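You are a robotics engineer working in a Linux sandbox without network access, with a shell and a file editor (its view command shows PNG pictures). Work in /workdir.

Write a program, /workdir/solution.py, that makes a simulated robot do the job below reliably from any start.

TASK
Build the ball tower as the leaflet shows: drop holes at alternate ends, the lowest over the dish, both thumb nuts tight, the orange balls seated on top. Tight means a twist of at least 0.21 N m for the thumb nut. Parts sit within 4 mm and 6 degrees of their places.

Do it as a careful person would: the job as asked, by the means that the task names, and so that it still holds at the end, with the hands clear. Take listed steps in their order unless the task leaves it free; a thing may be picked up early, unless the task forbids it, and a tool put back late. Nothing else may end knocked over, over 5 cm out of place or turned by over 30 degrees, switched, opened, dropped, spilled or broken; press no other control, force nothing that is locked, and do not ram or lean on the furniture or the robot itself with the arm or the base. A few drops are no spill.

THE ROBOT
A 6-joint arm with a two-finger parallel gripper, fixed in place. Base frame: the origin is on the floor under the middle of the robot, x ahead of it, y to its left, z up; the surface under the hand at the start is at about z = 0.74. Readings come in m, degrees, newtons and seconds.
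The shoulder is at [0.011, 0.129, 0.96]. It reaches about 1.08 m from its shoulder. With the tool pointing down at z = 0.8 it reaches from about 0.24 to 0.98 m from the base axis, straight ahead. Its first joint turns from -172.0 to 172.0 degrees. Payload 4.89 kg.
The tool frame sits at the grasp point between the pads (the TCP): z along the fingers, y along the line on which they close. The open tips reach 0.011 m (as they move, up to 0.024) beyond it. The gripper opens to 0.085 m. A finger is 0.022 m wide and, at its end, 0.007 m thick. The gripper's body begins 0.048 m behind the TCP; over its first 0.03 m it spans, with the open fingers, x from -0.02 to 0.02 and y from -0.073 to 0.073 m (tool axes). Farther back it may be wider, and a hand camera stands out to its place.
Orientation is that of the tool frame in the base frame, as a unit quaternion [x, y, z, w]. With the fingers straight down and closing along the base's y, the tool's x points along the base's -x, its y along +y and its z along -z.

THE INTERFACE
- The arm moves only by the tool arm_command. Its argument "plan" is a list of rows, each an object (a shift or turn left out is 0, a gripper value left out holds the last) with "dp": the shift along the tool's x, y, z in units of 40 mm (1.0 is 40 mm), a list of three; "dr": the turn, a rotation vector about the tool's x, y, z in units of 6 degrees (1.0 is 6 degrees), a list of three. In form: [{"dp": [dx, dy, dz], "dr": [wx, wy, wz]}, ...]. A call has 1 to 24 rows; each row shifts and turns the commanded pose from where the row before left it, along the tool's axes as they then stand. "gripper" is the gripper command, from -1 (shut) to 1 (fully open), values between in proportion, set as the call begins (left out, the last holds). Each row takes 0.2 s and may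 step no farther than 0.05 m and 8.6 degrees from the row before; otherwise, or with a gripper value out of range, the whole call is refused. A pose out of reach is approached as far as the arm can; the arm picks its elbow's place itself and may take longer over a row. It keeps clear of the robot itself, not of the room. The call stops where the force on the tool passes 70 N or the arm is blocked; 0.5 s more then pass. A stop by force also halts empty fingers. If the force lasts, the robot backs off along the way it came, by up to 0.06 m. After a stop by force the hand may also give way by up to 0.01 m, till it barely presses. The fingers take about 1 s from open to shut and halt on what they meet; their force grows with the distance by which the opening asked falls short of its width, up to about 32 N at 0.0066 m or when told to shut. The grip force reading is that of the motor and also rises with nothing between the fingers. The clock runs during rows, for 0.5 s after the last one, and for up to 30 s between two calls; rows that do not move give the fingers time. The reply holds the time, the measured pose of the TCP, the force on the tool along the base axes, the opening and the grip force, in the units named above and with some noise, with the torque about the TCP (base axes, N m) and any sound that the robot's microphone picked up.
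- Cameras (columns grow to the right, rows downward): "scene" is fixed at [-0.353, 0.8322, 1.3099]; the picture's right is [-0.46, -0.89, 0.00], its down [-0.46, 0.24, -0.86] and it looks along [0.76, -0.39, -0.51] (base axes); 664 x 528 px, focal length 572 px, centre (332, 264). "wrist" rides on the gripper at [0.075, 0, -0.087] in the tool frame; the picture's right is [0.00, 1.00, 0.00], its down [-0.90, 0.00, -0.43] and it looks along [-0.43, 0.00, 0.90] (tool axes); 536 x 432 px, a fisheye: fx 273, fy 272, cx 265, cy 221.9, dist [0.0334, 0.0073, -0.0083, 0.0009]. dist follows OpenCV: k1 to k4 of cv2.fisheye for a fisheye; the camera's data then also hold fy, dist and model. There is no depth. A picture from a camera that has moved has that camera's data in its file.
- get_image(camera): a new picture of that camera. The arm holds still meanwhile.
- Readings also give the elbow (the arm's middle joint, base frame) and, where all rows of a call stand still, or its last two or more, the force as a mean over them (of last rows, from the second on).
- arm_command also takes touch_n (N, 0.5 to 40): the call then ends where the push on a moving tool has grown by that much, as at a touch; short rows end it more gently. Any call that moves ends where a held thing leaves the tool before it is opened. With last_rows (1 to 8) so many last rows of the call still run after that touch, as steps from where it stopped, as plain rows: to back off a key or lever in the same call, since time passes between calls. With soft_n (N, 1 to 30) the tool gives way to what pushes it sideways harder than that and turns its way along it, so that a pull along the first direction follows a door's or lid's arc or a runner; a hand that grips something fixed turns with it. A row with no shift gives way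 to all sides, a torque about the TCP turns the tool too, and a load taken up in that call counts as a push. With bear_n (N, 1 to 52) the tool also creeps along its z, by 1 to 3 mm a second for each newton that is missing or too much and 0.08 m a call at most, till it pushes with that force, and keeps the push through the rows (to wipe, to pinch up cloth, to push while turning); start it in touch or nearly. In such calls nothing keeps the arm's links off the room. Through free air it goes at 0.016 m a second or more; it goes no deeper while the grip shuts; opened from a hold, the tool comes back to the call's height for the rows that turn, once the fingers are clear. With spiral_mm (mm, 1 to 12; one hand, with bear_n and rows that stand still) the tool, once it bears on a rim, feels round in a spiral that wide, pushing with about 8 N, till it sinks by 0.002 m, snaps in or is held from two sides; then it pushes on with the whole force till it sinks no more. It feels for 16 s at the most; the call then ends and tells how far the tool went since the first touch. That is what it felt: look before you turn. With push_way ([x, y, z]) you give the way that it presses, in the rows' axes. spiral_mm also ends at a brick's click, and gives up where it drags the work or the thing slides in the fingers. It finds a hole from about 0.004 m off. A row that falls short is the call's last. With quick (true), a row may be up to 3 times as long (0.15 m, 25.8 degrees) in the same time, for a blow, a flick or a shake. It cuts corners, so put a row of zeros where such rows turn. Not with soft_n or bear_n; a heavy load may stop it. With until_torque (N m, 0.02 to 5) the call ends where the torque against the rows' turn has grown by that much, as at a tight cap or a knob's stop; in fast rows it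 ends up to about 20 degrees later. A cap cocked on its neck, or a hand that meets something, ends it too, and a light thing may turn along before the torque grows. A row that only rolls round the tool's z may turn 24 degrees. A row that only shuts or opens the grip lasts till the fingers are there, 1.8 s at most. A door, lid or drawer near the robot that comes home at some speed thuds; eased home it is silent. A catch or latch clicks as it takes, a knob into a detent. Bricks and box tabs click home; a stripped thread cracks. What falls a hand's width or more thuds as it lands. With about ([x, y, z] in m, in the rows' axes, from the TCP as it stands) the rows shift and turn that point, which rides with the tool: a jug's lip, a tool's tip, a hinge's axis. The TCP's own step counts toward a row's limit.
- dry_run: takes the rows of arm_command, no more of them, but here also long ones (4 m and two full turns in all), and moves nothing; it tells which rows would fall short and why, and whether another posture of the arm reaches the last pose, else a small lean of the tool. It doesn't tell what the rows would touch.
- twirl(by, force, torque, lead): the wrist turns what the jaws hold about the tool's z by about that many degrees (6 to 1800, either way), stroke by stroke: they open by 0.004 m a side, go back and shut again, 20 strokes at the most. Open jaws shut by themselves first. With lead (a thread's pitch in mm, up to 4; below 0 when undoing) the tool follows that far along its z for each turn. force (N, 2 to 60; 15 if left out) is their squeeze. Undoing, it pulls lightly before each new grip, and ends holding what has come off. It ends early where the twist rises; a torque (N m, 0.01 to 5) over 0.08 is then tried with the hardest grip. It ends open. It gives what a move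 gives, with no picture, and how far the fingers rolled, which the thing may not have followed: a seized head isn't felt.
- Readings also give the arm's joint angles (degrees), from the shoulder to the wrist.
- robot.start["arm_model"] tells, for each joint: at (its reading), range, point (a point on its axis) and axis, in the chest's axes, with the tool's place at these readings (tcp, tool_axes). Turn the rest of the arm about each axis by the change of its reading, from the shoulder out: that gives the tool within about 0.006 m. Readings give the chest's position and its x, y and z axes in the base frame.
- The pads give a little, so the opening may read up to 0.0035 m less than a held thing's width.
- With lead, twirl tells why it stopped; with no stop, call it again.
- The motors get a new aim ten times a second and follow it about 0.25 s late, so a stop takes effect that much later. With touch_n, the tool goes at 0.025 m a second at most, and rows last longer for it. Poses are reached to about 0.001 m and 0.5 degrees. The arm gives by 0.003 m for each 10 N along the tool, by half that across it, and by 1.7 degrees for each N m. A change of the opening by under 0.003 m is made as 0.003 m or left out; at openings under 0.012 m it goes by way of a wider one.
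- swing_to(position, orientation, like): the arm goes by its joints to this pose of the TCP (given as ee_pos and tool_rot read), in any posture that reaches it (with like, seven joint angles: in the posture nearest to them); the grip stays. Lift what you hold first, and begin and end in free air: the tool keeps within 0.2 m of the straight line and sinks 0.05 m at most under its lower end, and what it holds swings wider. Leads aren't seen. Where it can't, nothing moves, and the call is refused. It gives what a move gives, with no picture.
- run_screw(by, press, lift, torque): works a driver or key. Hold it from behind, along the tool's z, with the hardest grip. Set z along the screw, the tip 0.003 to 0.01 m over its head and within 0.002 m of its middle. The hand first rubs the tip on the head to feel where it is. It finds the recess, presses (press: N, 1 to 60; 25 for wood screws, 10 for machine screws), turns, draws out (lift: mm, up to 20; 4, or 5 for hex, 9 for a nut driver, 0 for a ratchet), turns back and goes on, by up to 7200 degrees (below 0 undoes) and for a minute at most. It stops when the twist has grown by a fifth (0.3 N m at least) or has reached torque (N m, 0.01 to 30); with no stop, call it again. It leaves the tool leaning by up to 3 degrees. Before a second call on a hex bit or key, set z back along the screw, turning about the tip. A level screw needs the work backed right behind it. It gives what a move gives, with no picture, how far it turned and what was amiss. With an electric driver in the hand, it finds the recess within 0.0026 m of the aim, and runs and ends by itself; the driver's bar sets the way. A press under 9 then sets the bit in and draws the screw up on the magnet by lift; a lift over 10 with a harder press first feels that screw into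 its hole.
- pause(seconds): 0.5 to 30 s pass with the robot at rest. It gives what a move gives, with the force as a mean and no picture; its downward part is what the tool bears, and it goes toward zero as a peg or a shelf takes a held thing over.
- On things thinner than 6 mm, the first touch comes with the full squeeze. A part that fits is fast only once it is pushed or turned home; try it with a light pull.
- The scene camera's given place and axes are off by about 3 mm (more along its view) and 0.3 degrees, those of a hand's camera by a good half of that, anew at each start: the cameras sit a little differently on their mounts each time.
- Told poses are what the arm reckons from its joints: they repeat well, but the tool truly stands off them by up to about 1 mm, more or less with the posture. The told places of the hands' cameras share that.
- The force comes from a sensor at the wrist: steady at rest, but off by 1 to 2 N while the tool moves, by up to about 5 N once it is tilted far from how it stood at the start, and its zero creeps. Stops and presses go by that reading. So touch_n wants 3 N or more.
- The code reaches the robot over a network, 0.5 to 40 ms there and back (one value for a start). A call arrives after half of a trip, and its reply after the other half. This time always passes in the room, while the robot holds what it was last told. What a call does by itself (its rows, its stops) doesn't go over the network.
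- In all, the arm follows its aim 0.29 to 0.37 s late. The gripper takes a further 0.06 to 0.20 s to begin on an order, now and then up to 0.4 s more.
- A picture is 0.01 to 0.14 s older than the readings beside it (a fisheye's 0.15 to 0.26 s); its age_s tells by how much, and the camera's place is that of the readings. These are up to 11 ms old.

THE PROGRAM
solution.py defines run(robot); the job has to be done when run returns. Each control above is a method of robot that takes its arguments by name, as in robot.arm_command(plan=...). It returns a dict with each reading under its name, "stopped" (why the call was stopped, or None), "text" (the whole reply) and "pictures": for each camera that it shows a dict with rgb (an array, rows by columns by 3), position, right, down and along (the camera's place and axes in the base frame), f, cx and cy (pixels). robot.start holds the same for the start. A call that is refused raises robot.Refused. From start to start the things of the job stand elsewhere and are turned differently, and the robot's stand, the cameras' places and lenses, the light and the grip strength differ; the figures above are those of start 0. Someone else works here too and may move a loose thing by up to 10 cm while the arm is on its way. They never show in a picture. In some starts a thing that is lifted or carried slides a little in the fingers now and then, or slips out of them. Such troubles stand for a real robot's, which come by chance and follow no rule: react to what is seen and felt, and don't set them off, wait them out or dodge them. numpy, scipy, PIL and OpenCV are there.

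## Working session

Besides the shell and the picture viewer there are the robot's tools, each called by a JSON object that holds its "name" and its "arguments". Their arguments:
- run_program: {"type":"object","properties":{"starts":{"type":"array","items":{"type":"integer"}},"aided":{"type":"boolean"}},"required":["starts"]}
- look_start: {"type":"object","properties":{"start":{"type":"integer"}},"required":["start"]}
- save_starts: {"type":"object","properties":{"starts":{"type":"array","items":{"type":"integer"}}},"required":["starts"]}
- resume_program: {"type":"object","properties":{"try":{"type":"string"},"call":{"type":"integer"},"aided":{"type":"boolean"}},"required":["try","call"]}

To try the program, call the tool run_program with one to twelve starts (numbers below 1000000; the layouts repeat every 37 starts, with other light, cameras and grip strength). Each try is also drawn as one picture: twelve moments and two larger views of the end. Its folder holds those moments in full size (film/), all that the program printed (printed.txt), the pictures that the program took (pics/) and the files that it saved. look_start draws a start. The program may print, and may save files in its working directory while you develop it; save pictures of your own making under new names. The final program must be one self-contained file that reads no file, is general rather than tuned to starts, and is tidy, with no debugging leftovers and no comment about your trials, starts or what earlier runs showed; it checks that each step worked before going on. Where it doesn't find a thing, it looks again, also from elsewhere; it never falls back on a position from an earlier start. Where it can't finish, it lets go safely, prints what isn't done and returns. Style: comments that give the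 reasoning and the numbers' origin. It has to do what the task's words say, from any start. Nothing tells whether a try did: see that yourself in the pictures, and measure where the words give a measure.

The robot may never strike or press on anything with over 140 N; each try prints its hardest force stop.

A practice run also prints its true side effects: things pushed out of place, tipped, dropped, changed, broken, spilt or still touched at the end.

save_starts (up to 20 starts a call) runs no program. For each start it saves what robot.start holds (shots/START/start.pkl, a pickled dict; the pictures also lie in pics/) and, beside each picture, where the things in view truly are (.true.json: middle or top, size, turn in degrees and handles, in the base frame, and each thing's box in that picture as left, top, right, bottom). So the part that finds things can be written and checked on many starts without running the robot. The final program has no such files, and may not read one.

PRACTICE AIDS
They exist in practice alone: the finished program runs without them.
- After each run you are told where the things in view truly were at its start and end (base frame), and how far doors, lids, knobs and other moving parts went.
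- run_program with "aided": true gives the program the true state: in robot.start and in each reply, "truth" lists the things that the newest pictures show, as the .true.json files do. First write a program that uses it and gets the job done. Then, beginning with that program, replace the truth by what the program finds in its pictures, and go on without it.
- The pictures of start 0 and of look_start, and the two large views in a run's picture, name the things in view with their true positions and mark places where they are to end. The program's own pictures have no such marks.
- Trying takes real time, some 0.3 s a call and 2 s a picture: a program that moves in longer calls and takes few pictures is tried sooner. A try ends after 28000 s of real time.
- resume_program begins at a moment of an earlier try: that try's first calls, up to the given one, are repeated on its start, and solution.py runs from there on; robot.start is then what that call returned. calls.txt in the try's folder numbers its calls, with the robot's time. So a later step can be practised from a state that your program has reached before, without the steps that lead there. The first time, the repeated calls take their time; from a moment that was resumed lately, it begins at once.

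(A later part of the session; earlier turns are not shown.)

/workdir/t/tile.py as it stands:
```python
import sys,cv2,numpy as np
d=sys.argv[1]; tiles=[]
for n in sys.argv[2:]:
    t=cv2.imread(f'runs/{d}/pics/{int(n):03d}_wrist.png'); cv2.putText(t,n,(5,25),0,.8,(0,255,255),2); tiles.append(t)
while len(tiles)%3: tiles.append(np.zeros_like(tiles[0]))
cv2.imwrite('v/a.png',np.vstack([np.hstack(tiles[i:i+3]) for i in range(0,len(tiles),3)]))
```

View /workdir/v/a.png

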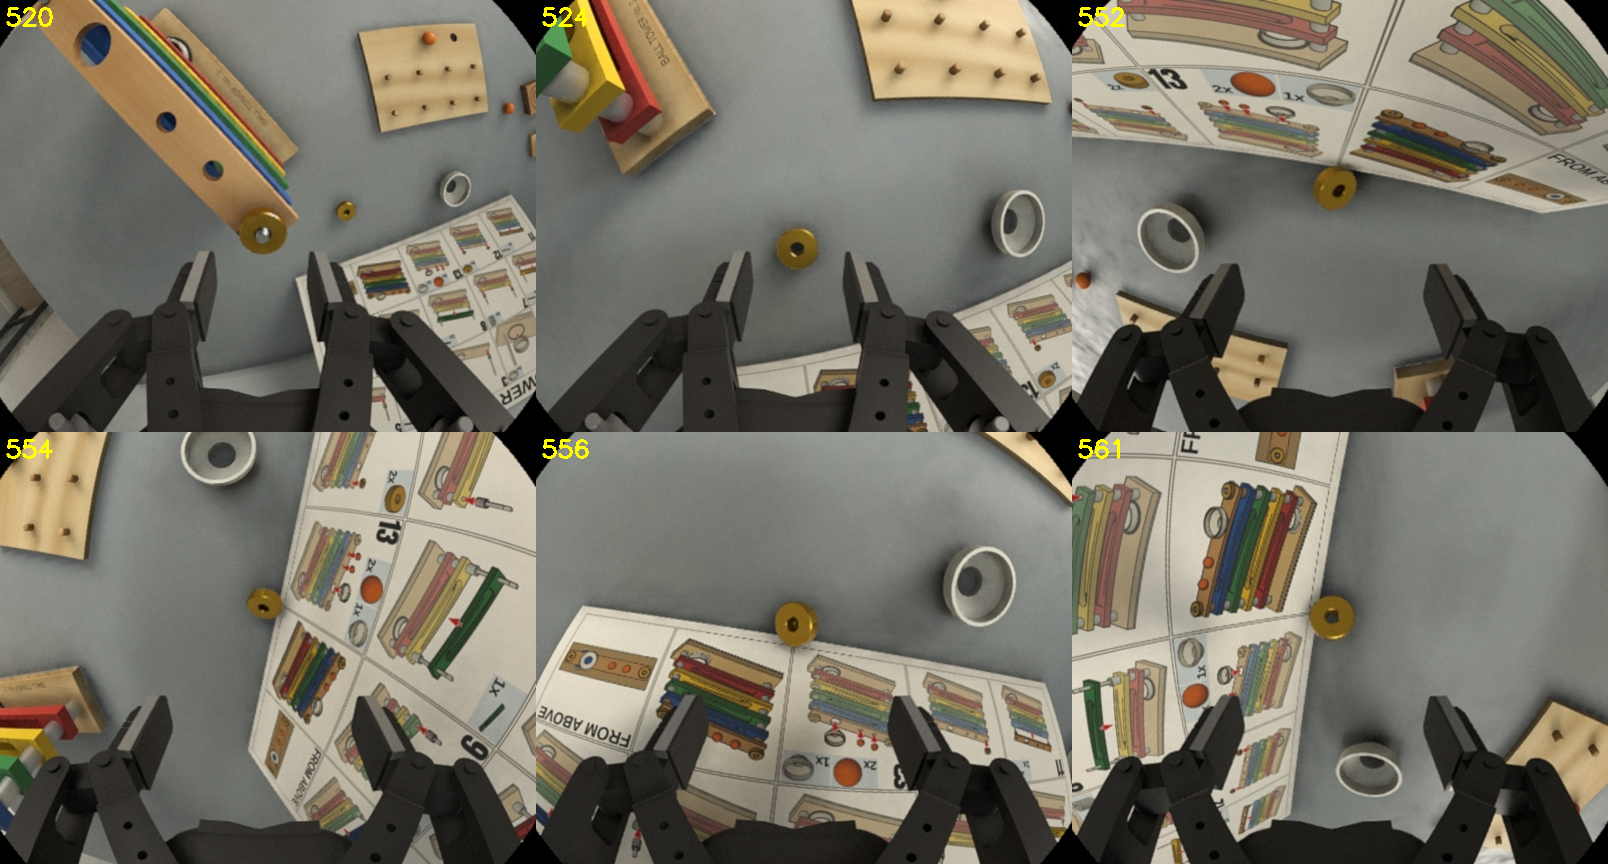

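```bash
cd /workdir && python3 t/tile.py 072_start213 659 661 663 665 667 669 671 675 679 681 686 692; cp v/a.png v/b.png; python3 t/tile.py 072_start213 722 726 730 732 736 742 781 785 789 792 796 802; cat mock.py | head -120
```

```text
"""Planning only: an ideal robot and ideal eyes, on saved surveys."""
import sys,time,off,bt
from off import *
class Refused(Exception): pass
class Fake:
    Refused=Refused
    def __init__(s,st):
        s.start=st; s.kin=Kinematics(st); s.p=np.array(st['ee_pos']); s.F=Rotation.from_quat(st['tool_rot']).as_matrix(); s.gap=.085; s.t=0; s.w=None; s.worst=(1,1); s.n=0; s.q=None; s.notes=[]
    def reply(s,stopped=None):
        q=s.q if s.q is not None else s.kin.joints(s.p,s.F)[0]; s.n+=1
        return {'text':'','ee_pos':s.p.copy(),'tool_rot':Rotation.from_matrix(s.F).as_quat(),'joint angles':np.insert(q,2,0),'finger_gap':max(s.gap,s.w.grip.width) if s.w.grip else s.gap,'stopped':stopped,'contact_force':[0,0,0],'torque':[0,0,0],'time_s':s.t,'fingers rolled':1080,'grasp_force':0}
    def arm_command(s,plan,gripper=None,**k):
        if gripper is not None: s.gap=(gripper+1)/2*.085
        Q=[]
        for r in plan:
            dp=np.array(r.get('dp',[0,0,0]))*.04; dr=np.array(r.get('dr',[0,0,0]))*6
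            if np.linalg.norm(dp)>.05 or np.linalg.norm(dr)>8.6: s.notes.append('REFUSED')
            s.p=s.p+s.F@dp; s.F=s.F@turn(dr); s.t+=.2; q=s.kin.joints(s.p,s.F)[0]
            if np.isnan(q[0]): s.notes.append('short@'+s.w.now)
            else: s.q=q; Q.append(q)
        s.t+=.5
        if Q:
            h,a=clearance(s.kin,np.array(Q),hand_balls(max(s.gap,s.w.grip.width if s.w.grip else 0)),s.w.bench.base.solids()[:2]+[p.solid() for p in s.w.bench.things if p.kind=='leaflet'])
            if min(h.min(),a.min())<.002: s.notes.append('near %.0f/%.0f@%s'%(h.min()*1000,a.min()*1000,s.w.now))
        return s.reply()
    def twirl(s,**k): s.t+=150; s.p=s.p-.007*UP; return s.reply('the torque asked for')
class V:
    def without(s,p): return s
    glare=None
def same(part,*a,**k):
    r=part.moved(np.zeros(6)); r.match=1; return r
def play(s,verbose=False):
    Vs,F=survey_data(s); st=pickle.load(open(f'shots/{s%37}/start.pkl','rb')); r=Fake(st); w=Builder(r); r.w=w; r.low=[]; w.now='start'
    w.bench.base=Tower([p for p in F if p.kind=='base'][0]); w.bench.things=[p for p in F if p.kind!='base']; w.bench.note_clutter(Vs)
    def look():
        v=V(); v.tcp,v.frame=w.arm.p,w.arm.frame; return v
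    w.look=look; w.find_base=lambda: w.views_of_base(); keep=bt.fit,bt.refit,bt.find; bt.fit=bt.refit=same; bt.find=lambda *a,**k:[]
    def say(w,*a,**k):
        if a[0]=='low': r.low.append(a[1:])
        if a[0] in('base','\nMISHAP'): r.notes.append(' '.join(map(str,a)))
    bt.say=say
    take=w.take; add=w.add
    def t(part,grip):
        z=grip.frame[:,2]; lean=np.degrees(np.arcsin(grip.frame[2,0])); side=np.degrees(np.arcsin(grip.frame[2,1]))
        if verbose or abs(lean)>20 or abs(side)>1 or part.lying: r.notes.append('%s%s(%.0f,%.0f%s)'%(part.name[:4],'L'*int(part.lying),lean,side,'W'*int(grip.width<.01)))
        take(part,grip)
    def a(place): w.now=place.name[:4]; add(place)
    pd=w.put_down
    def p(*a): r.notes.append('down'); pd(*a)
    w.take,w.add,w.put_down=t,a,p; t0=time.time(); w.arm.line([*w.arm.p[:2],TRAVEL])
    try: w.build(); res='ok'
    except Failed as e: res='FAILED '+str(e)
    finally: bt.fit,bt.refit,bt.find=keep
    notes=[n for i,n in enumerate(r.notes) if n not in r.notes[max(0,i-1):i]]
    print(s,'L%d'%(s%37),res,'%.0fs cpu%.0f'%(r.t,time.time()-t0),'low %d mean %d rest %d max %d'%(len(r.low),*np.mean(r.low,0),np.max(r.low,0)[1]),*notes,flush=True); return w
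if __name__=='__main__':
    for s in (map(int,sys.argv[1:]) if sys.argv[1:] else sorted(allsurveys(),key=lambda s:s%37)): play(s)
```

View /workdir/v/b.png

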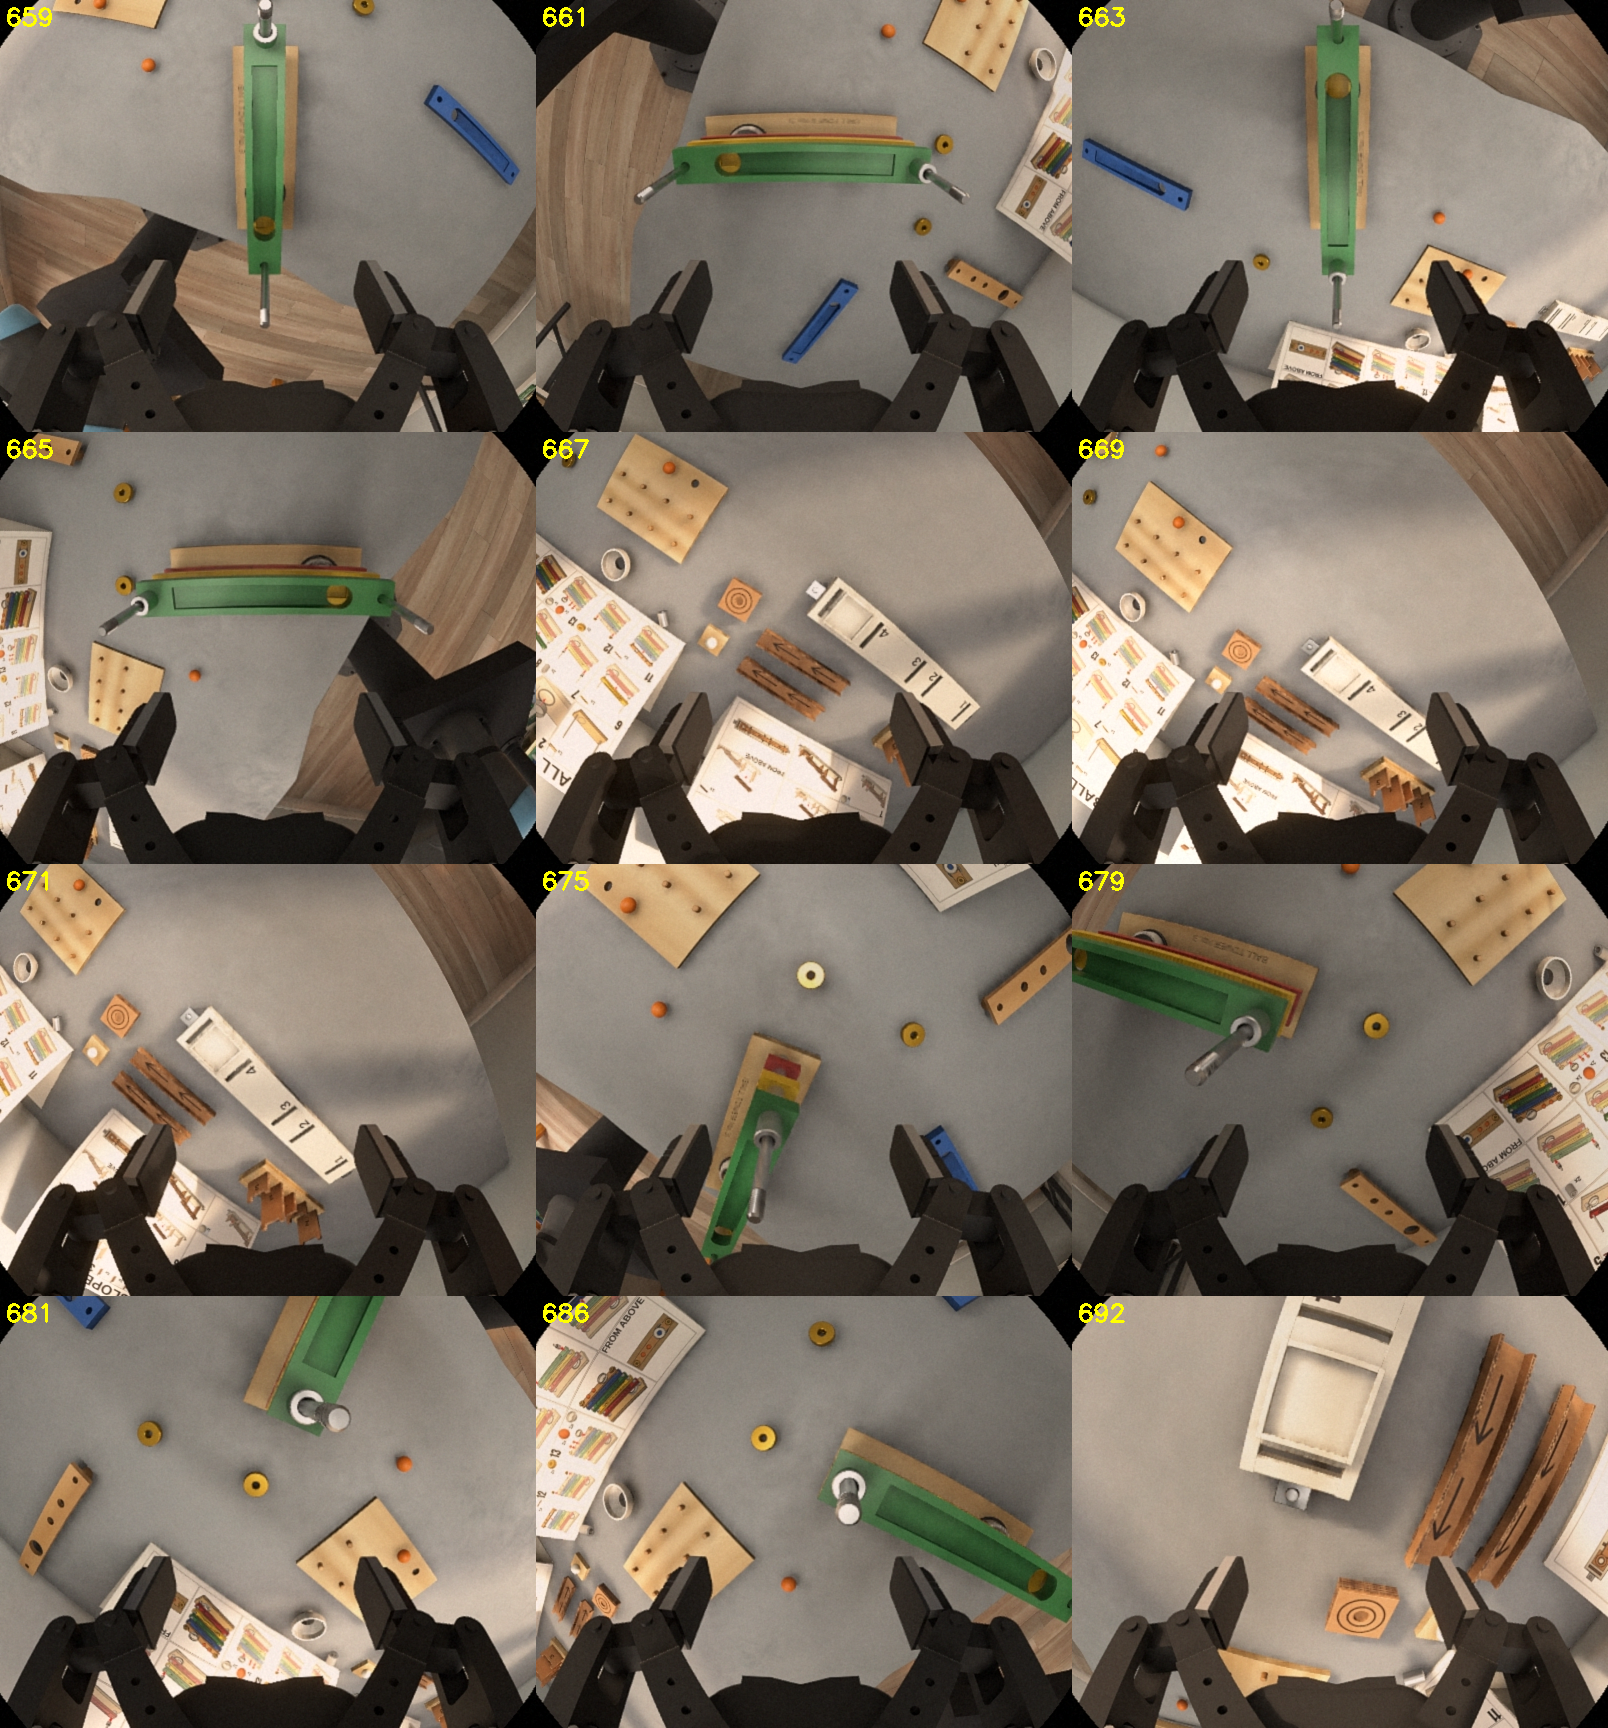

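View /workdir/v/a.png

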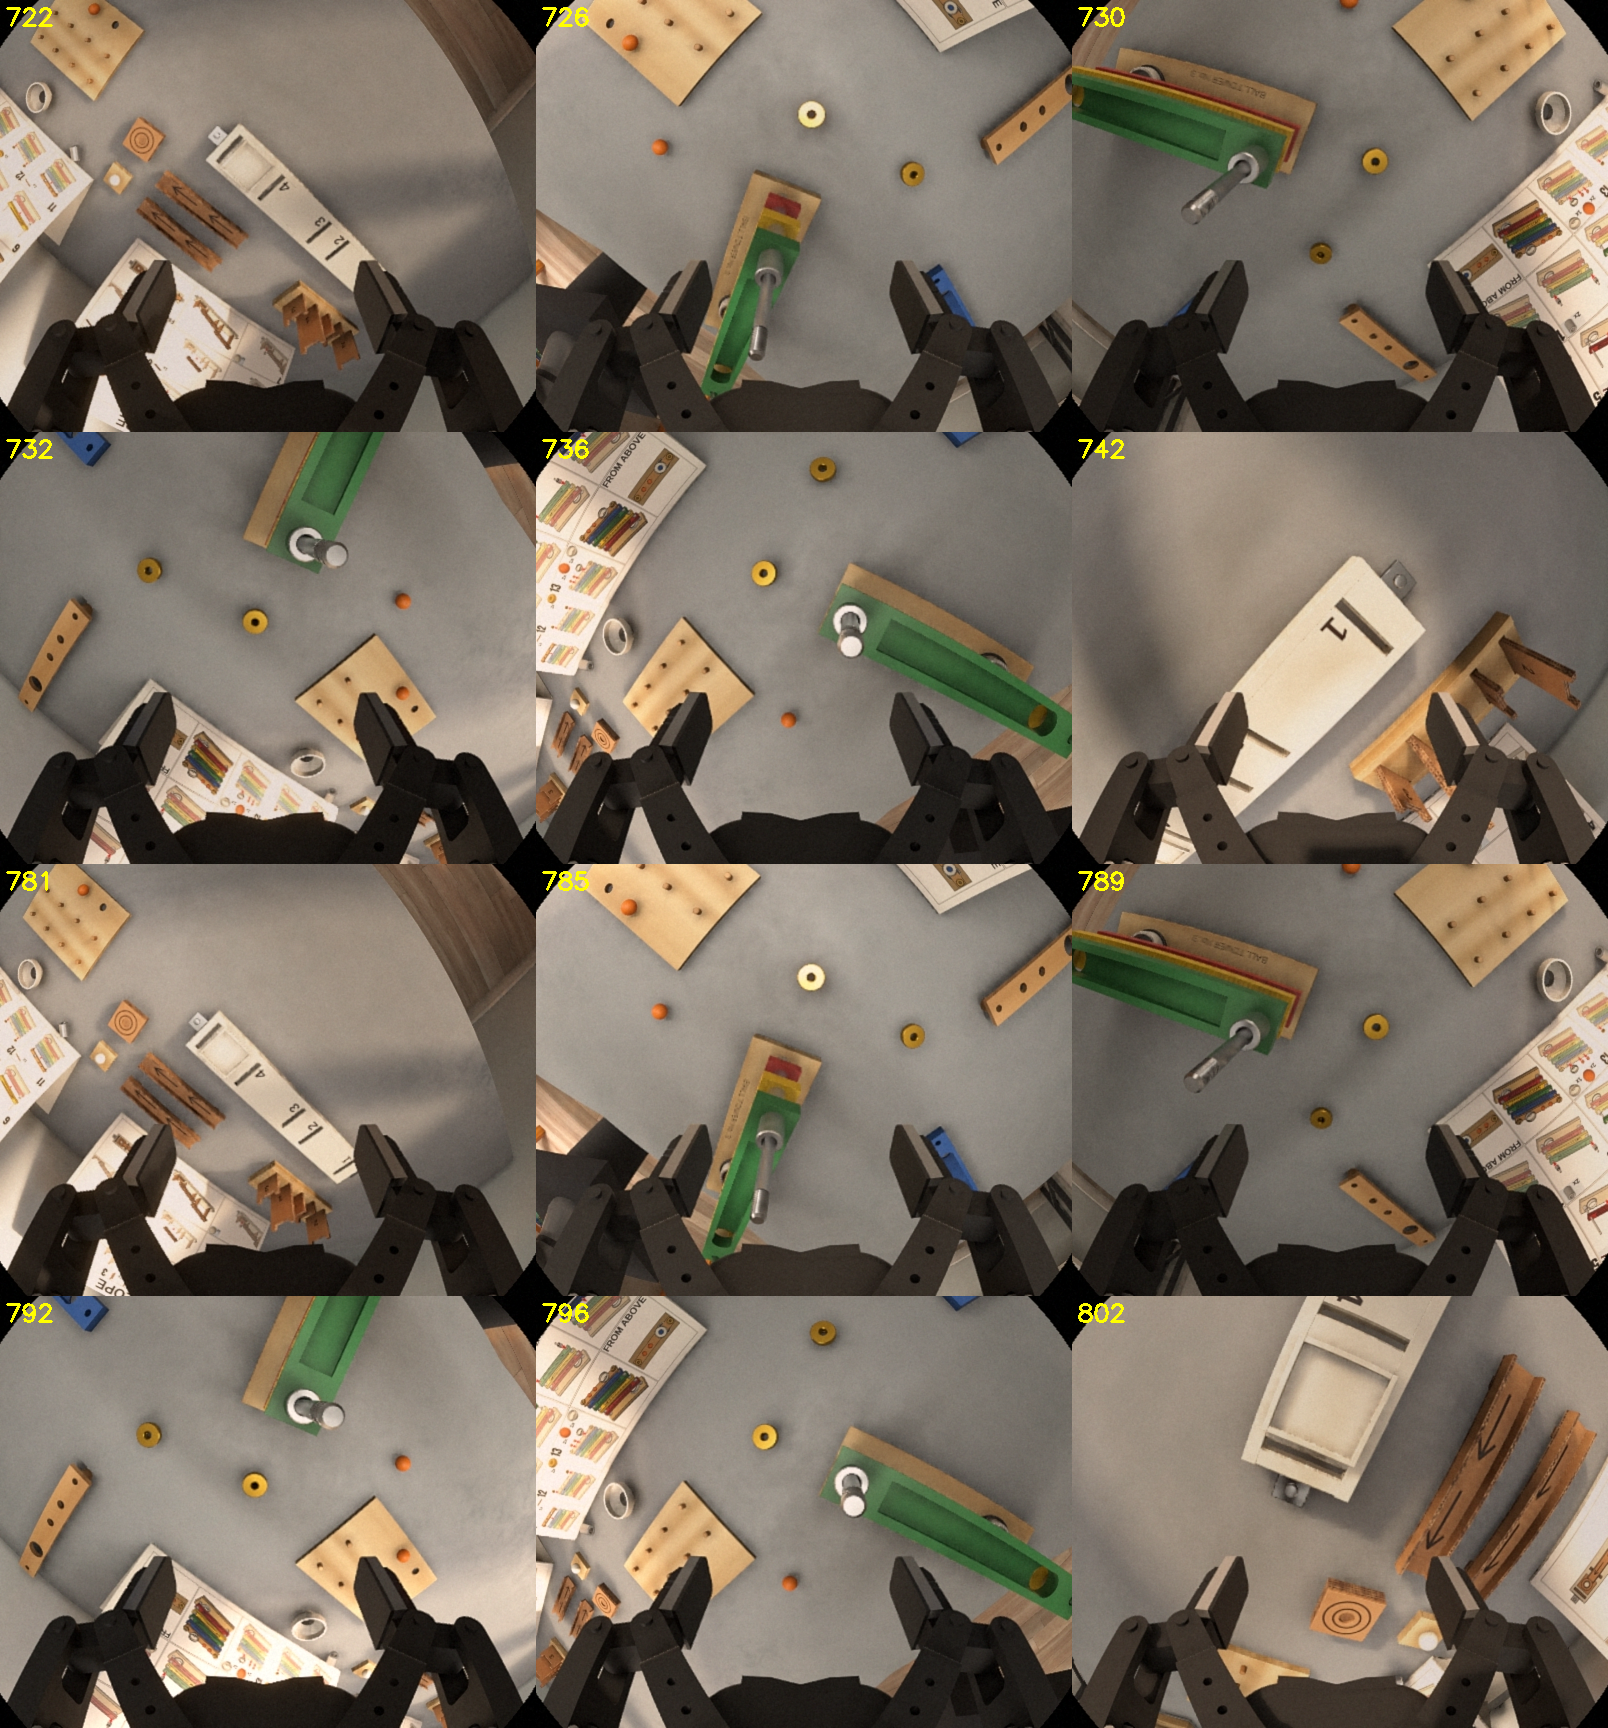

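```bash
cd /workdir && python3 t/tile.py 072_start213 599 605 609 643 645 647 650 653 701; cat src/c_vision.py
```

```text
# --------------------------------------------------------------------------------------
# Pictures, outlines of the parts, and fitting the one to the other
# --------------------------------------------------------------------------------------

def camera_axes(picture):
    return np.column_stack([picture["right"], picture["down"], picture["along"]])


class Mount:
    """How the wrist camera sits in the tool's frame: as told, and how far that is off."""

    def __init__(self, picture, tcp, frame):
        self.told_place, self.told_axes = (picture["position"] - tcp) @ frame, frame.T @ camera_axes(picture)
        self.set(np.zeros(6))

    def set(self, error):
        self.error = error
        self.place, self.axes = self.told_place + self.told_axes @ error[:3], self.told_axes @ turn(error[3:])


class View:
    """A wrist picture. The camera is placed by the TCP's reading, so that what it sees and where
    the hand goes share the same errors; only its axes are told more finely than the tool's."""

    def __init__(self, picture, tcp, gap, mount):
        self.data, self.mount = picture, mount
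        self.tcp, self.frame = tcp, camera_axes(picture) @ mount.told_axes.T
        self.image = cv2.GaussianBlur(picture["rgb"].astype(np.float32), (0, 0), 0.6)
        self.free = self.unhidden(gap)
        # The share of each pixel's surroundings that is burnt out to white.
        self.glare = cv2.blur(np.float32(self.image.min(2) > 244), (25, 25))

    @property
    def eye(self):
        return self.tcp + self.frame @ self.mount.place

    @property
    def axes(self):
        return self.frame @ self.mount.axes

    def project(self, points):
        """Pixels of points, by OpenCV's fisheye model."""
        d = self.data
        local = (points - self.eye) @ self.axes
        radius = np.hypot(local[..., 0], local[..., 1])
        angle = np.minimum(np.arctan2(radius, local[..., 2]), 1.4)
        scale = angle * np.polyval([*d["dist"][::-1], 1], angle ** 2) / np.maximum(radius, 1e-9)
        return local[..., :2] * scale[..., None] * [d["f"], d["fy"]] + [d["cx"], d["cy"]]

    def unhidden(self, gap):
        """Mask of the pixels that show the room, not the hand or the lens's dark corners."""
        mask = np.zeros(self.image.shape[:2], np.uint8)
        cv2.circle(mask, (int(self.data["cx"]), int(self.data["cy"])), int(1.08 * self.data["f"]), 1, -1)
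        mask[:3], mask[-3:], mask[:, :3], mask[:, -3:] = 0, 0, 0, 0
        tip, half = tip_reach(gap), gap / 2
        # Boxes round a finger, the links behind it, and the palm: x reach, y from and to, z from and to.
        boxes = [(0.0115, half, half + 0.009, tip - 0.04, tip), (0.009, half, half + 0.017, tip - 0.04, tip - 0.012),
                 (0.02, half - 0.002, half + 0.046, tip - 0.06, tip - 0.038),
                 (0.02, half / 2 - 0.004, 0.073, -0.07, tip - 0.056), (0.021, 0, 0.04, -0.07, -0.05)]
        for (x, y0, y1, z0, z1), sign in itertools.product(boxes, (1, -1)):
            corners = np.array(list(itertools.product((-x, x), (sign * y0, sign * y1), (z0, z1))))
            pixels = self.project(self.tcp + corners @ self.frame.T)
            cv2.fillConvexPoly(mask, cv2.convexHull(np.int32(pixels + 0.5)), 0)
        return cv2.erode(mask, np.ones((3, 3), np.uint8))

    def without(self, solid):
        """This view with something in the foreground masked out."""
        twin = copy.copy(self)
        half = solid.half + [solid.radius + 0.001, solid.radius + 0.001, 0.001]
        if solid.radius:
            rim = np.vstack([arc(z * UP, half[0], 16)[:, :3] for z in (-half[2], half[2])])
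        else:
            rim = np.array(list(itertools.product(np.linspace(-1, 1, 9), (-1, 1), (-1, 1)))) * half
        pixels = self.project(solid.centre + rim @ solid.frame.T)
        twin.free = cv2.fillConvexPoly(self.free.copy(), cv2.convexHull(np.int32(pixels + 0.5)), 0)
        return twin

    def index(self, pixels):
        pixels = np.clip(pixels + 0.5, 0, np.array(self.free.shape[::-1]) - 1).astype(int)
        return pixels[..., 1], pixels[..., 0]

    def shows(self, pixels):
        return self.free[self.index(pixels)] > 0

    def colours(self, pixels):
        flat = np.float32(pixels).reshape(-1, pixels.shape[-2], 2)
        return cv2.remap(self.image, flat, None, cv2.INTER_LINEAR).reshape(*pixels.shape[:-1], 3)


# An outline is a table with a row for each sample: the point, the direction along the
# edge, and its style: any edge, one that is darker on its left, a dark line or a bright line.
EDGE, HOLE, PRINT, RIM = range(4)


def segment(a, b, count, style=EDGE):
    a, b = np.array(a, float), np.array(b, float)
    points = a + ((np.arange(count) + 0.5) / count)[:, None] * (b - a)
    return np.column_stack([points, np.tile(unit(b - a), (count, 1)), np.full(count, style)])


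def arc(centre, radius, count, style=EDGE, middle=0.0, span=360.0):
    angles = middle + span * ((np.arange(count) + 0.5) / count - 0.5)
    return np.column_stack([centre + radius * heading(angles), heading(angles + 90), np.full(count, style)])


def placed(rows, origin, frame=np.eye(3)):
    return np.column_stack([rows[:, :3] @ frame.T + origin, rows[:, 3:6] @ frame.T, rows[:, 6]])


def slab_outline(eye, size, thickness):
    """The edges of the face of a slab that is toward the eye, and the far edges of those sides that it sees."""
    middle = (size[2] - thickness / 2) * UP
    # The narrow faces are only taken where the eye is over 60 degrees off the wide ones.
    roll = turn([90 * round(bearing([(eye - middle)[2] * 1.7, -eye[1]]) / 90), 0, 0])
    eye, size = (eye - middle) @ roll, np.abs([*size[:2], thickness] @ roll)
    corners = np.array([(1, -1, 1), (1, 1, 1), (-1, 1, 1), (-1, -1, 1)]) * size / 2
    rows = []
    for a, b in zip(corners, np.roll(corners, -1, 0)):
        top = segment(a, b, int(np.linalg.norm(b - a) / 0.007) + 3)
        sight = eye - top[:, :3]
        # The angle that the side fills. Under 0.009 (2.5 px) its two edges blur into one.
        width = size[2] * (sight @ np.cross(top[0, 3:6], UP)) / np.sum(sight ** 2, 1)
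        rows += [top[(width < 0.001) | (width > 0.009)], placed(top[width > 0.009], -size[2] * UP)]
    return placed(np.vstack(rows), middle, roll)


def holes_outline(eye, holes, bottom, top):
    """The mouths of holes (x, radius) through a slab, on whichever face the eye sees well."""
    rise = unit(eye - (bottom + top) / 2 * UP)[2]
    if abs(rise) < 0.2:
        return []
    face = (top * UP, np.eye(3)) if rise > 0 else (bottom * UP, turn([180, 0, 0]))
    return [placed(arc([x, 0, 0], radius, int(7 + 1200 * radius), HOLE), *face) for x, radius in holes]


def tube_outline(eye, radius, height, bore, count=24, style=HOLE):
    """A tube that stands on the origin: its two sides, its rims, and the bore's mouth."""
    toward, off = bearing(eye), np.hypot(*eye[:2])
    near = np.degrees(np.arccos(min(1, radius / max(off, 1e-6))))
    rows = []
    for z, facing in ((height, eye[2] - height), (0, -eye[2])):
        rise = facing / np.linalg.norm(eye - z * UP)
        if rise > 0.2:
            mouth = arc(z * UP, bore, count * 2 // 3, style)
            mouth[:, 3:6] *= 1 if z else -1
            rows += [arc(z * UP, radius, count), mouth]
        elif near > 30:
            rows.append(arc(z * UP, radius, count // 3, EDGE, toward, 1.5 * near))
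    sides = int(height * off / np.linalg.norm(eye) / 0.003)
    if near > 30 and sides:
        feet = radius * heading(toward + np.array([near, -near]))
        rows += [segment(foot, foot + height * UP, sides) for foot in feet]
    return np.vstack(rows)


def turned_outline(eye, profile):
    """All the rims and flanks of a round thing that the thing itself does not hide from the eye."""
    rows = [arc(z * UP, radius, int(8 + 1200 * radius)) for radius, z in profile if radius]
    for (r0, z0), (r1, z1) in zip(profile, profile[1:]):
        # Sights graze a cone this far round from the side that faces the eye.
        cosine = (r0 + (eye[2] - z0) * (r1 - r0) / (z1 - z0)) / max(np.hypot(*eye[:2]), 1e-6) if z1 > z0 else 1
        for way in heading(bearing(eye) + np.degrees(np.arccos(cosine)) * np.array([1, -1])) if abs(cosine) < 1 else ():
            rows.append(segment(r0 * way + z0 * UP, r1 * way + z1 * UP, int((z1 - z0) / 0.003) + 1))
    rows = np.vstack(rows)
    # Each sight is followed through a drawing of the cross-section, at 4 px to the millimetre.
    body = cv2.erode(cv2.fillPoly(np.zeros((160, 160), np.uint8), [np.int32(profile * 4000 + 8)], 1), np.ones((3, 3)))
    sights = rows[:, None, :3] + np.linspace(0.001, 0.055, 55)[:, None] * unit(eye - rows[:, None, :3])
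    across, up = np.int32(np.clip(np.array([np.hypot(*sights.T[:2]), sights.T[2]]) * 4000 + 8, 0, 159))
    return rows[~body[up, across].any(0)]


def ball_outline(eye, radius=0.0095):
    sight = eye - radius * UP
    axis = unit(sight)
    side = unit(np.cross(axis, [0.3, 1, 0]))
    sine = radius / np.linalg.norm(sight)
    return placed(arc(radius * sine * UP, radius * np.sqrt(1 - sine ** 2), 24), radius * UP,
                  np.column_stack([side, np.cross(axis, side), axis]))


def ramp_outline(eye):
    top, rise = BOXES["ramp"][2], unit(eye)[2]
    holes = [(-ROD_X, 0.0044), (ROD_X, 0.0044)] + [(DROP_X, 0.0105)] * int(rise < 0)
    rows = [slab_outline(eye, BOXES["ramp"], top)] + holes_outline(eye, holes, 0, top)
    if rise > 0.2:
        # The channel: square at its shallow end, round about the drop hole.
        rows += [segment([-0.0845, 0.0105, top], [-0.0845, -0.0105, top], 6),
                 arc([DROP_X, 0, top], 0.0105, 12, HOLE, 0, 170)]
        rows += [segment([-0.06, y, top], [DROP_X, y, top], 14) for y in (-0.0105, 0.0105)]
    return np.vstack(rows)


def bar_outline(eye):
    top, rise = BOXES["bar"][2], unit(eye)[2]
    holes = [(FUNNEL_X, 0.014), (SEATS_X[0], 0.006), (SEATS_X[1], 0.006)]
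    holes += [(-ROD_X, 0.0043), (ROD_X, 0.0043)] * int(rise > 0)
    rows = [slab_outline(eye, BOXES["bar"], BAR_PLATE)] + holes_outline(eye, holes, top - BAR_PLATE, top)
    # From above, the plate hides the two legs that it stands on.
    for foot in np.array([[-ROD_X, 0, 0], [ROD_X, 0, 0]]) if eye[2] < 0.6 * abs(eye[1]) else ():
        rows.append(placed(tube_outline(eye - foot, 0.009, top - BAR_PLATE, 0.0044), foot))
    return np.vstack(rows)


def base_outline(eye):
    top = BOXES["base"][2]
    return np.vstack([slab_outline(eye, BOXES["base"], top), arc([DROP_X, 0, top], 0.0264, 40, PRINT)])


def leaflet_outline(eye):
    """The leaflet's edges; its foot lies along x and it leans back toward y."""
    width, length, foot = BOXES["leaflet"]
    right, up = np.array([width / 2, 0, 0]), length * turn([LEAFLET_SLOPE, 0, 0])[:, 1]
    corners = np.array([-right, right, right + up, -right + up]) + foot * UP
    return np.vstack([segment(a, b, 25) for a, b in zip(corners, np.roll(corners, -1, 0))])


def in_fingers(eye):
    """Chamfers gleam like the face beside them, except this close, where they mirror the dark hand."""
    return np.linalg.norm(eye) < 0.165


def spacer_outline(eye):
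    if not in_fingers(eye):
        return tube_outline(eye, 0.0088, 0.024, 0.0044)
    chamfer = 0.0007 * UP
    rows = placed(tube_outline(eye - chamfer, 0.009, 0.0226, 0.0051), chamfer)
    rows[rows[:, 6] == HOLE, 2] = 0.024 * (eye[2] > 0)
    return rows


def nut_outline(eye):
    """The upper face. The lower edge is rounded and stands on a collar, so it only shows from close by."""
    top = ROUND["nut"][1] * UP
    rows = [arc(top, 0.0136, 32), arc(top, 0.0049 if in_fingers(eye) else 0.0044, 20, HOLE)]
    if in_fingers(eye) and unit(eye)[2] < 0.93:
        rows.append(arc(0.0063 * UP, 0.014, 10, EDGE, bearing(eye), 110))
    return np.vstack(rows)


def rim_outline(eye, kind):
    """The white rim, 2.6 mm thick, of dish or funnel. From afar it is one line."""
    radius, height = ROUND[kind]
    if np.linalg.norm(eye) > 0.2:
        return arc(height * UP, radius - 0.0013, 40, RIM)
    outer = arc(height * UP, radius, 32, HOLE) * [1, 1, 1, -1, -1, -1, 1]
    return np.vstack([outer, arc(height * UP, radius - 0.0026, 32, HOLE)])


def funnel_outline(eye):
    """The rim, and both ends of the spout's bore as far as the eye can look in."""
    def seen_through(rows, radius, height):
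        crossing = rows[:, :3] + (eye - rows[:, :3]) * (height - rows[:, 2:3]) / (eye[2] - rows[:, 2:3])
        return rows[np.hypot(*crossing.T[:2]) < radius - 0.001]

    (radius, height), bore, throat = ROUND["funnel"], 0.0104, 0.009
    spout = arc(throat * UP, bore, 24)
    if np.linalg.norm(eye) < 0.2:
        spout = np.vstack([spout, seen_through(arc(0 * UP, bore, 32), bore, throat)])
    return np.vstack([rim_outline(eye, "funnel"), seen_through(spout, radius - 0.0026, height)])


OUTLINES = {
    "base": base_outline,
    "ramp": ramp_outline,
    "bar": bar_outline,
    "board": lambda eye: slab_outline(eye, BOXES["board"], BOXES["board"][2]),
    "leaflet": leaflet_outline,
    "spacer": spacer_outline,
    "nut": nut_outline,
    "nut on rod": lambda eye: nut_outline(eye)[:32],       # the rod fills its bore
    "dish": lambda eye: rim_outline(eye, "dish"),
    "funnel": funnel_outline,
    "ball": ball_outline,
}


class Part:
    """A thing of the kit. Its origin is the middle of its underside; long parts lie along their x."""

    def __init__(self, kind, origin, frame=np.eye(3), name=None):
        self.kind, self.name, self.shape = kind, name or kind, kind
        self.origin, self.frame = np.array(origin, float), frame
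        self.match = 0.0

    def at(self, *local):
        return self.origin + np.array(local).squeeze() @ self.frame.T

    def moved(self, change, pivot=None):
        """A copy, shifted by change[:3] and turned by change[3:] (base axes) about a point."""
        pivot = self.centre if pivot is None else pivot
        spin = turn(change[3:])
        return self.carried(pivot + change[:3] - spin @ pivot, spin)

    def carried(self, point, frame):
        """Where a part that is given in the tool's frame is, with the tool at this pose."""
        twin = copy.copy(self)
        twin.origin, twin.frame = point + frame @ self.origin, frame @ self.frame
        return twin

    def in_tool(self, point, frame):
        return self.carried(-point @ frame, frame.T)

    @property
    def yaw(self):
        return bearing(self.frame[:, 0])

    @property
    def height(self):
        return (BOXES.get(self.kind) or ROUND[self.kind])[-1]

    @property
    def centre(self):
        return self.at(0, 0, self.height / 2)

    @property
    def rolled(self):
        """Whether it is a spacer that lies on its side."""
        return self.kind == "spacer" and bool(abs(self.frame[2, 2]) < 0.7)

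    @property
    def lying(self):
        """Whether it is more than 5 degrees off the upright."""
        return bool(self.frame[2, 2] < 0.996)

    @property
    def tilt(self):
        """As resting takes it."""
        return bearing([self.frame[2, 2], np.hypot(*self.frame[2, :2]) if self.kind in ROUND else self.frame[2, 1]])

    @property
    def floor(self):
        """The height of its lowest point."""
        out, up = PROFILES[self.kind].T
        if self.kind == "ball":
            return self.centre[2] - out.max()
        if self.kind in ROUND:
            return self.origin[2] + np.min(up * self.frame[2, 2] - out * np.hypot(*self.frame[2, :2]))
        ends = BOXES[self.kind][0] / 2 * abs(self.frame[2, 0])
        return self.origin[2] + np.min(up * self.frame[2, 2] - out * abs(self.frame[2, 1])) - ends

    @property
    def band(self):
        """Where the pads can hold it, which is where it is widest: that width, and the band's thickness and height."""
        out, up = PROFILES[self.kind].T
        return 2 * out.max(), np.ptp(up[out == out.max()]), np.mean(up[out == out.max()])

    @property
    def waist(self):
        return self.at(0, 0, self.band[2])

    def outline(self, eye):
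        if self.lying and self.kind in ("nut", "dish", "funnel"):
            return turned_outline(eye, PROFILES[self.kind])
        return OUTLINES[self.shape](eye)

    def solid(self):
        if self.kind == "leaflet":
            # The face, and the stand behind it as a thick slab.
            frame, half = self.frame @ turn([LEAFLET_SLOPE, 0, 0]), np.array([*BOXES["leaflet"][:2], 0.15]) / 2
            return Solid(self.at(0, 0, self.height) + frame @ (half * [0, 1, -1]), frame, half)
        if self.kind in ROUND:
            return Solid(self.centre, self.frame, [0, 0, self.height / 2], ROUND[self.kind][0])
        return Solid(self.centre, self.frame, np.array(BOXES[self.kind]) / 2)


def resting(kind, point, yaw=0.0, tilt=0.0, floor=TABLE, name=None):
    """A part with its band over a point. A round one is tilted toward yaw, a long one about its length."""
    part = Part(kind, 0 * UP, turn([0, 0, yaw]) @ turn([0, tilt, 0] if kind in ROUND else [tilt, 0, 0]), name)
    part.origin = np.append(point[:2] - part.waist[:2], floor - part.floor)
    return part


def in_sight(rows, eye, solids):
    """The samples of an outline that none of the solids hides from the eye."""
    for solid in solids:
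        sights = rows[:, None, :3] + np.linspace(0, 1, 60)[:, None] * (eye - rows[:, None, :3])
        rows = rows[solid.distance(sights).min(1) > 0]
    return rows


class Tower(Part):
    """The base with its two rods, and the parts built onto it so far, in its own frame."""

    def __init__(self, base):
        super().__init__("base", base.origin, base.frame)
        self.built, self.rods_only = [], False

    @property
    def stack(self):
        return max([self.height] + [part.origin[2] + part.height for part in self.built if part.kind in BOXES])

    def parts(self):
        return [part.carried(self.origin, self.frame) for part in self.built]

    def outline(self, eye):
        """The rods' upper ends, and the base's board and top level as far as the stack leaves them in sight."""
        top, rows = ROD_TOP - TABLE, []
        for foot in np.array([[-ROD_X, 0, 0], [ROD_X, 0, 0]]):
            rows.append(arc(foot + top * UP, ROD_RADIUS - 0.001, 16))       # inside the tip's chamfer
            for side in foot + ROD_RADIUS * heading(bearing(eye - foot) + np.array([88, -88])):
                rows.append(segment(side + (top - 0.002) * UP, side + (top - 0.06) * UP, 12))
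        rows = np.vstack(rows + [base_outline(eye)] * (not self.rods_only))
        if self.stack > self.height:
            rows = in_sight(rows, eye, [Solid(self.stack / 2 * UP, np.eye(3), [0.122, 0.019, self.stack / 2])])
        for level in [part for part in self.built if part.kind in BOXES and not self.rods_only][-1:]:
            own = placed(level.outline((eye - level.origin) @ level.frame), level.origin, level.frame)
            rows = np.vstack([rows, own[np.hypot(np.abs(own[:, 0]) - ROD_X, own[:, 1]) > 0.014]])
        return in_sight(rows, eye, [part.solid() for part in self.built if part.kind in ("nut", "ball", "funnel")])

    def solids(self):
        half = (ROD_TOP - TABLE) / 2
        rods = [Solid(self.at(x, 0, half), self.frame, [0, 0, half], ROD_RADIUS) for x in (-ROD_X, ROD_X)]
        others = [part.solid() for part in self.parts() if part.kind == "dish" or part.centre[2] > TABLE + self.stack]
        return rods + others + [self.solid(), self.stack_solid()]

    def stack_solid(self):
        return Solid(self.at(0, 0, self.stack / 2), self.frame, [0.12, 0.018, self.stack / 2])


def find_edges(part, view, reach):
    """Looks for the part's outline within reach pixels of where it should be.

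    Gives, for the samples in view: their places on the part, the edge's normal in the
    picture, the pixel where the edge was found, its distance in pixels, and its clarity (0 to 1).
    """
    rows = part.outline((view.eye - part.origin) @ part.frame)
    pixels = view.project(part.at(rows[:, :3]))
    along = unit(view.project(part.at(rows[:, :3] + 1e-4 * rows[:, 3:6])) - pixels)
    normal = along[:, ::-1] * [-1, 1]
    seen = view.shows(pixels + 2 * normal) & view.shows(pixels - 2 * normal)
    seen &= np.minimum(*(view.image[view.index(pixels + side * normal)].min(1) for side in (-2, 2))) < 246
    rows, pixels, normal = rows[seen], pixels[seen], normal[seen]
    if not len(rows):
        return np.zeros((0, 3)), normal, pixels, np.zeros(0), np.zeros(0)
    steps = np.arange(-np.ceil(2 * reach) - 5, np.ceil(2 * reach) + 6) / 2
    probes = pixels[:, None] + steps[None, :, None] * normal[:, None]
    profile = view.colours(probes)
    slope = profile[:, 5:-3] - profile[:, 3:-5]
    dip = (profile[:, 8:] + profile[:, :-8]).mean(2) / 2 - profile[:, 4:-4].mean(2)
    strength = np.choose(np.int32(rows[:, 6:]), [np.sqrt(np.mean(slope ** 2, 2)), slope.mean(2), dip, -dip])
    strength = np.maximum(strength, 0) * view.shows(probes[:, 4:-4])
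    steps = steps[4:-4]
    peak = (strength[:, 1:-1] >= strength[:, :-2]) & (strength[:, 1:-1] >= strength[:, 2:])
    best = 1 + np.argmax(peak * np.sqrt(strength[:, 1:-1]) * np.exp(-(steps[1:-1] / reach) ** 2), 1)
    index = np.arange(len(rows))
    before, top, after = (strength[index, best + k] for k in (-1, 0, 1))
    offset = steps[best] + np.clip(0.25 * (before - after) / np.minimum(before - 2 * top + after, -1e-6), -0.25, 0.25)
    # Grain alone gives slopes of about 2 grey levels a pixel, a plain edge 8 and more.
    clarity = np.clip((top - 2) / 6, 0, 1) * peak[index, best - 1]
    return rows[:, :3], normal, pixels + offset[:, None] * normal, offset, clarity


def misses(part, view, edges):
    places, normal, found = edges[:3]
    return np.sum((view.project(part.at(places).reshape(-1, 3)) - found) * normal, 1)


def edge_weights(edges, reach):
    offset, clarity = edges[3:]
    return np.sqrt(clarity / (1 + (offset / (0.35 * reach)) ** 2))


def match(part, views):
    """The share of the outline that has a clear edge within about a pixel."""
    edges = [find_edges(part, view, 1.5) for view in views]
    hits = np.concatenate([[]] + [e[4] * np.exp(-(e[3] / 0.9) ** 2) for e in edges])
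    return hits.sum() / (len(hits) + 4)


# Ways in which a part may differ from a guess: one row for each, scaled by how much is likely.
ON_TABLE = np.diag([0.02, 0.02, 0, 0, 0, 10.0])[[0, 1, 5]]


def fit(part, views, freedom=ON_TABLE, reaches=(6, 4, 2.5, 1.5, 1.5), pivot=None):
    """Moves a copy of the part till its outline lies on the edges in the pictures.

    Each round looks for edges within fewer pixels, and takes one least-squares step.
    """
    amount = np.zeros(len(freedom))
    for reach in reaches:
        nudges = 1e-3 * np.eye(len(freedom) + 1, len(freedom), -1)
        trials = [part.moved((amount + nudge) @ freedom, pivot) for nudge in nudges]
        rows = [np.zeros((0, len(trials)))]
        for view in views:
            edges = find_edges(trials[0], view, reach)
            weights = edge_weights(edges, reach)[:, None]
            rows.append(np.column_stack([misses(trial, view, edges) for trial in trials]) * weights)
        rows = np.vstack(rows)
        slopes = (rows[:, 1:] - rows[:, :1]) / 1e-3
        amount -= np.linalg.solve(slopes.T @ slopes + np.eye(len(amount)), slopes.T @ rows[:, 0] + amount)
    result = part.moved(amount @ freedom, pivot)
    result.match = match(result, views)
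    return result


def calibrate(sightings, mount):
    """Fits the camera's mount together with the parts; sightings pairs each part with its views.

    The part is first fitted in each view alone, so that the right edges are taken however far
    the views disagree.
    """
    parts, edges = [part for part, _ in sightings], []
    for part, seen_in in sightings:
        alone = [(fit(part, [view]), view) for view in seen_in]
        edges.append([(view, find_edges(own, view, 1.5)) for own, view in alone if own.match > 0.65])
    spread = np.array([0.002] * 3 + [0.2] * 3)  # how far the told mount is said to be off

    def residuals(i, part):
        return np.concatenate([[]] + [edge_weights(e, 1.5) * misses(part, view, e) for view, e in edges[i]])

    def with_mount(change):
        mount.set(mount.error + change * spread)
        return [residuals(i, part) for i, part in enumerate(parts)]

    for tolerance in (100, 2, 1, 0.7):
        now = with_mount(np.zeros(6))
        nudged = [with_mount(1e-2 * step) for step in np.diff(np.eye(7, 6, -1), axis=0)]
        with_mount(-1e-2 * np.eye(6)[5])
        # Samples along one edge err alike, so they count for less against what was told.
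        normal, right = 9 * np.eye(6 + 3 * len(parts)), np.zeros(6 + 3 * len(parts))
        right[:6] = 9 * mount.error / spread
        for i, part in enumerate(parts):
            slopes = np.column_stack([row[i] - now[i] for row in nudged]
                                     + [residuals(i, part.moved(1e-2 * way)) - now[i] for way in ON_TABLE]) / 1e-2
            weighted = slopes.T / (1 + (now[i] / tolerance) ** 2)
            index = np.r_[:6, 6 + 3 * i:9 + 3 * i]
            normal[np.ix_(index, index)] += weighted @ slopes
            right[index] += weighted @ now[i]
        change = -np.linalg.solve(normal, right)
        parts = [part.moved(change[6 + 3 * i:9 + 3 * i] @ ON_TABLE) for i, part in enumerate(parts)]
        with_mount(change[:6])
    return parts
```

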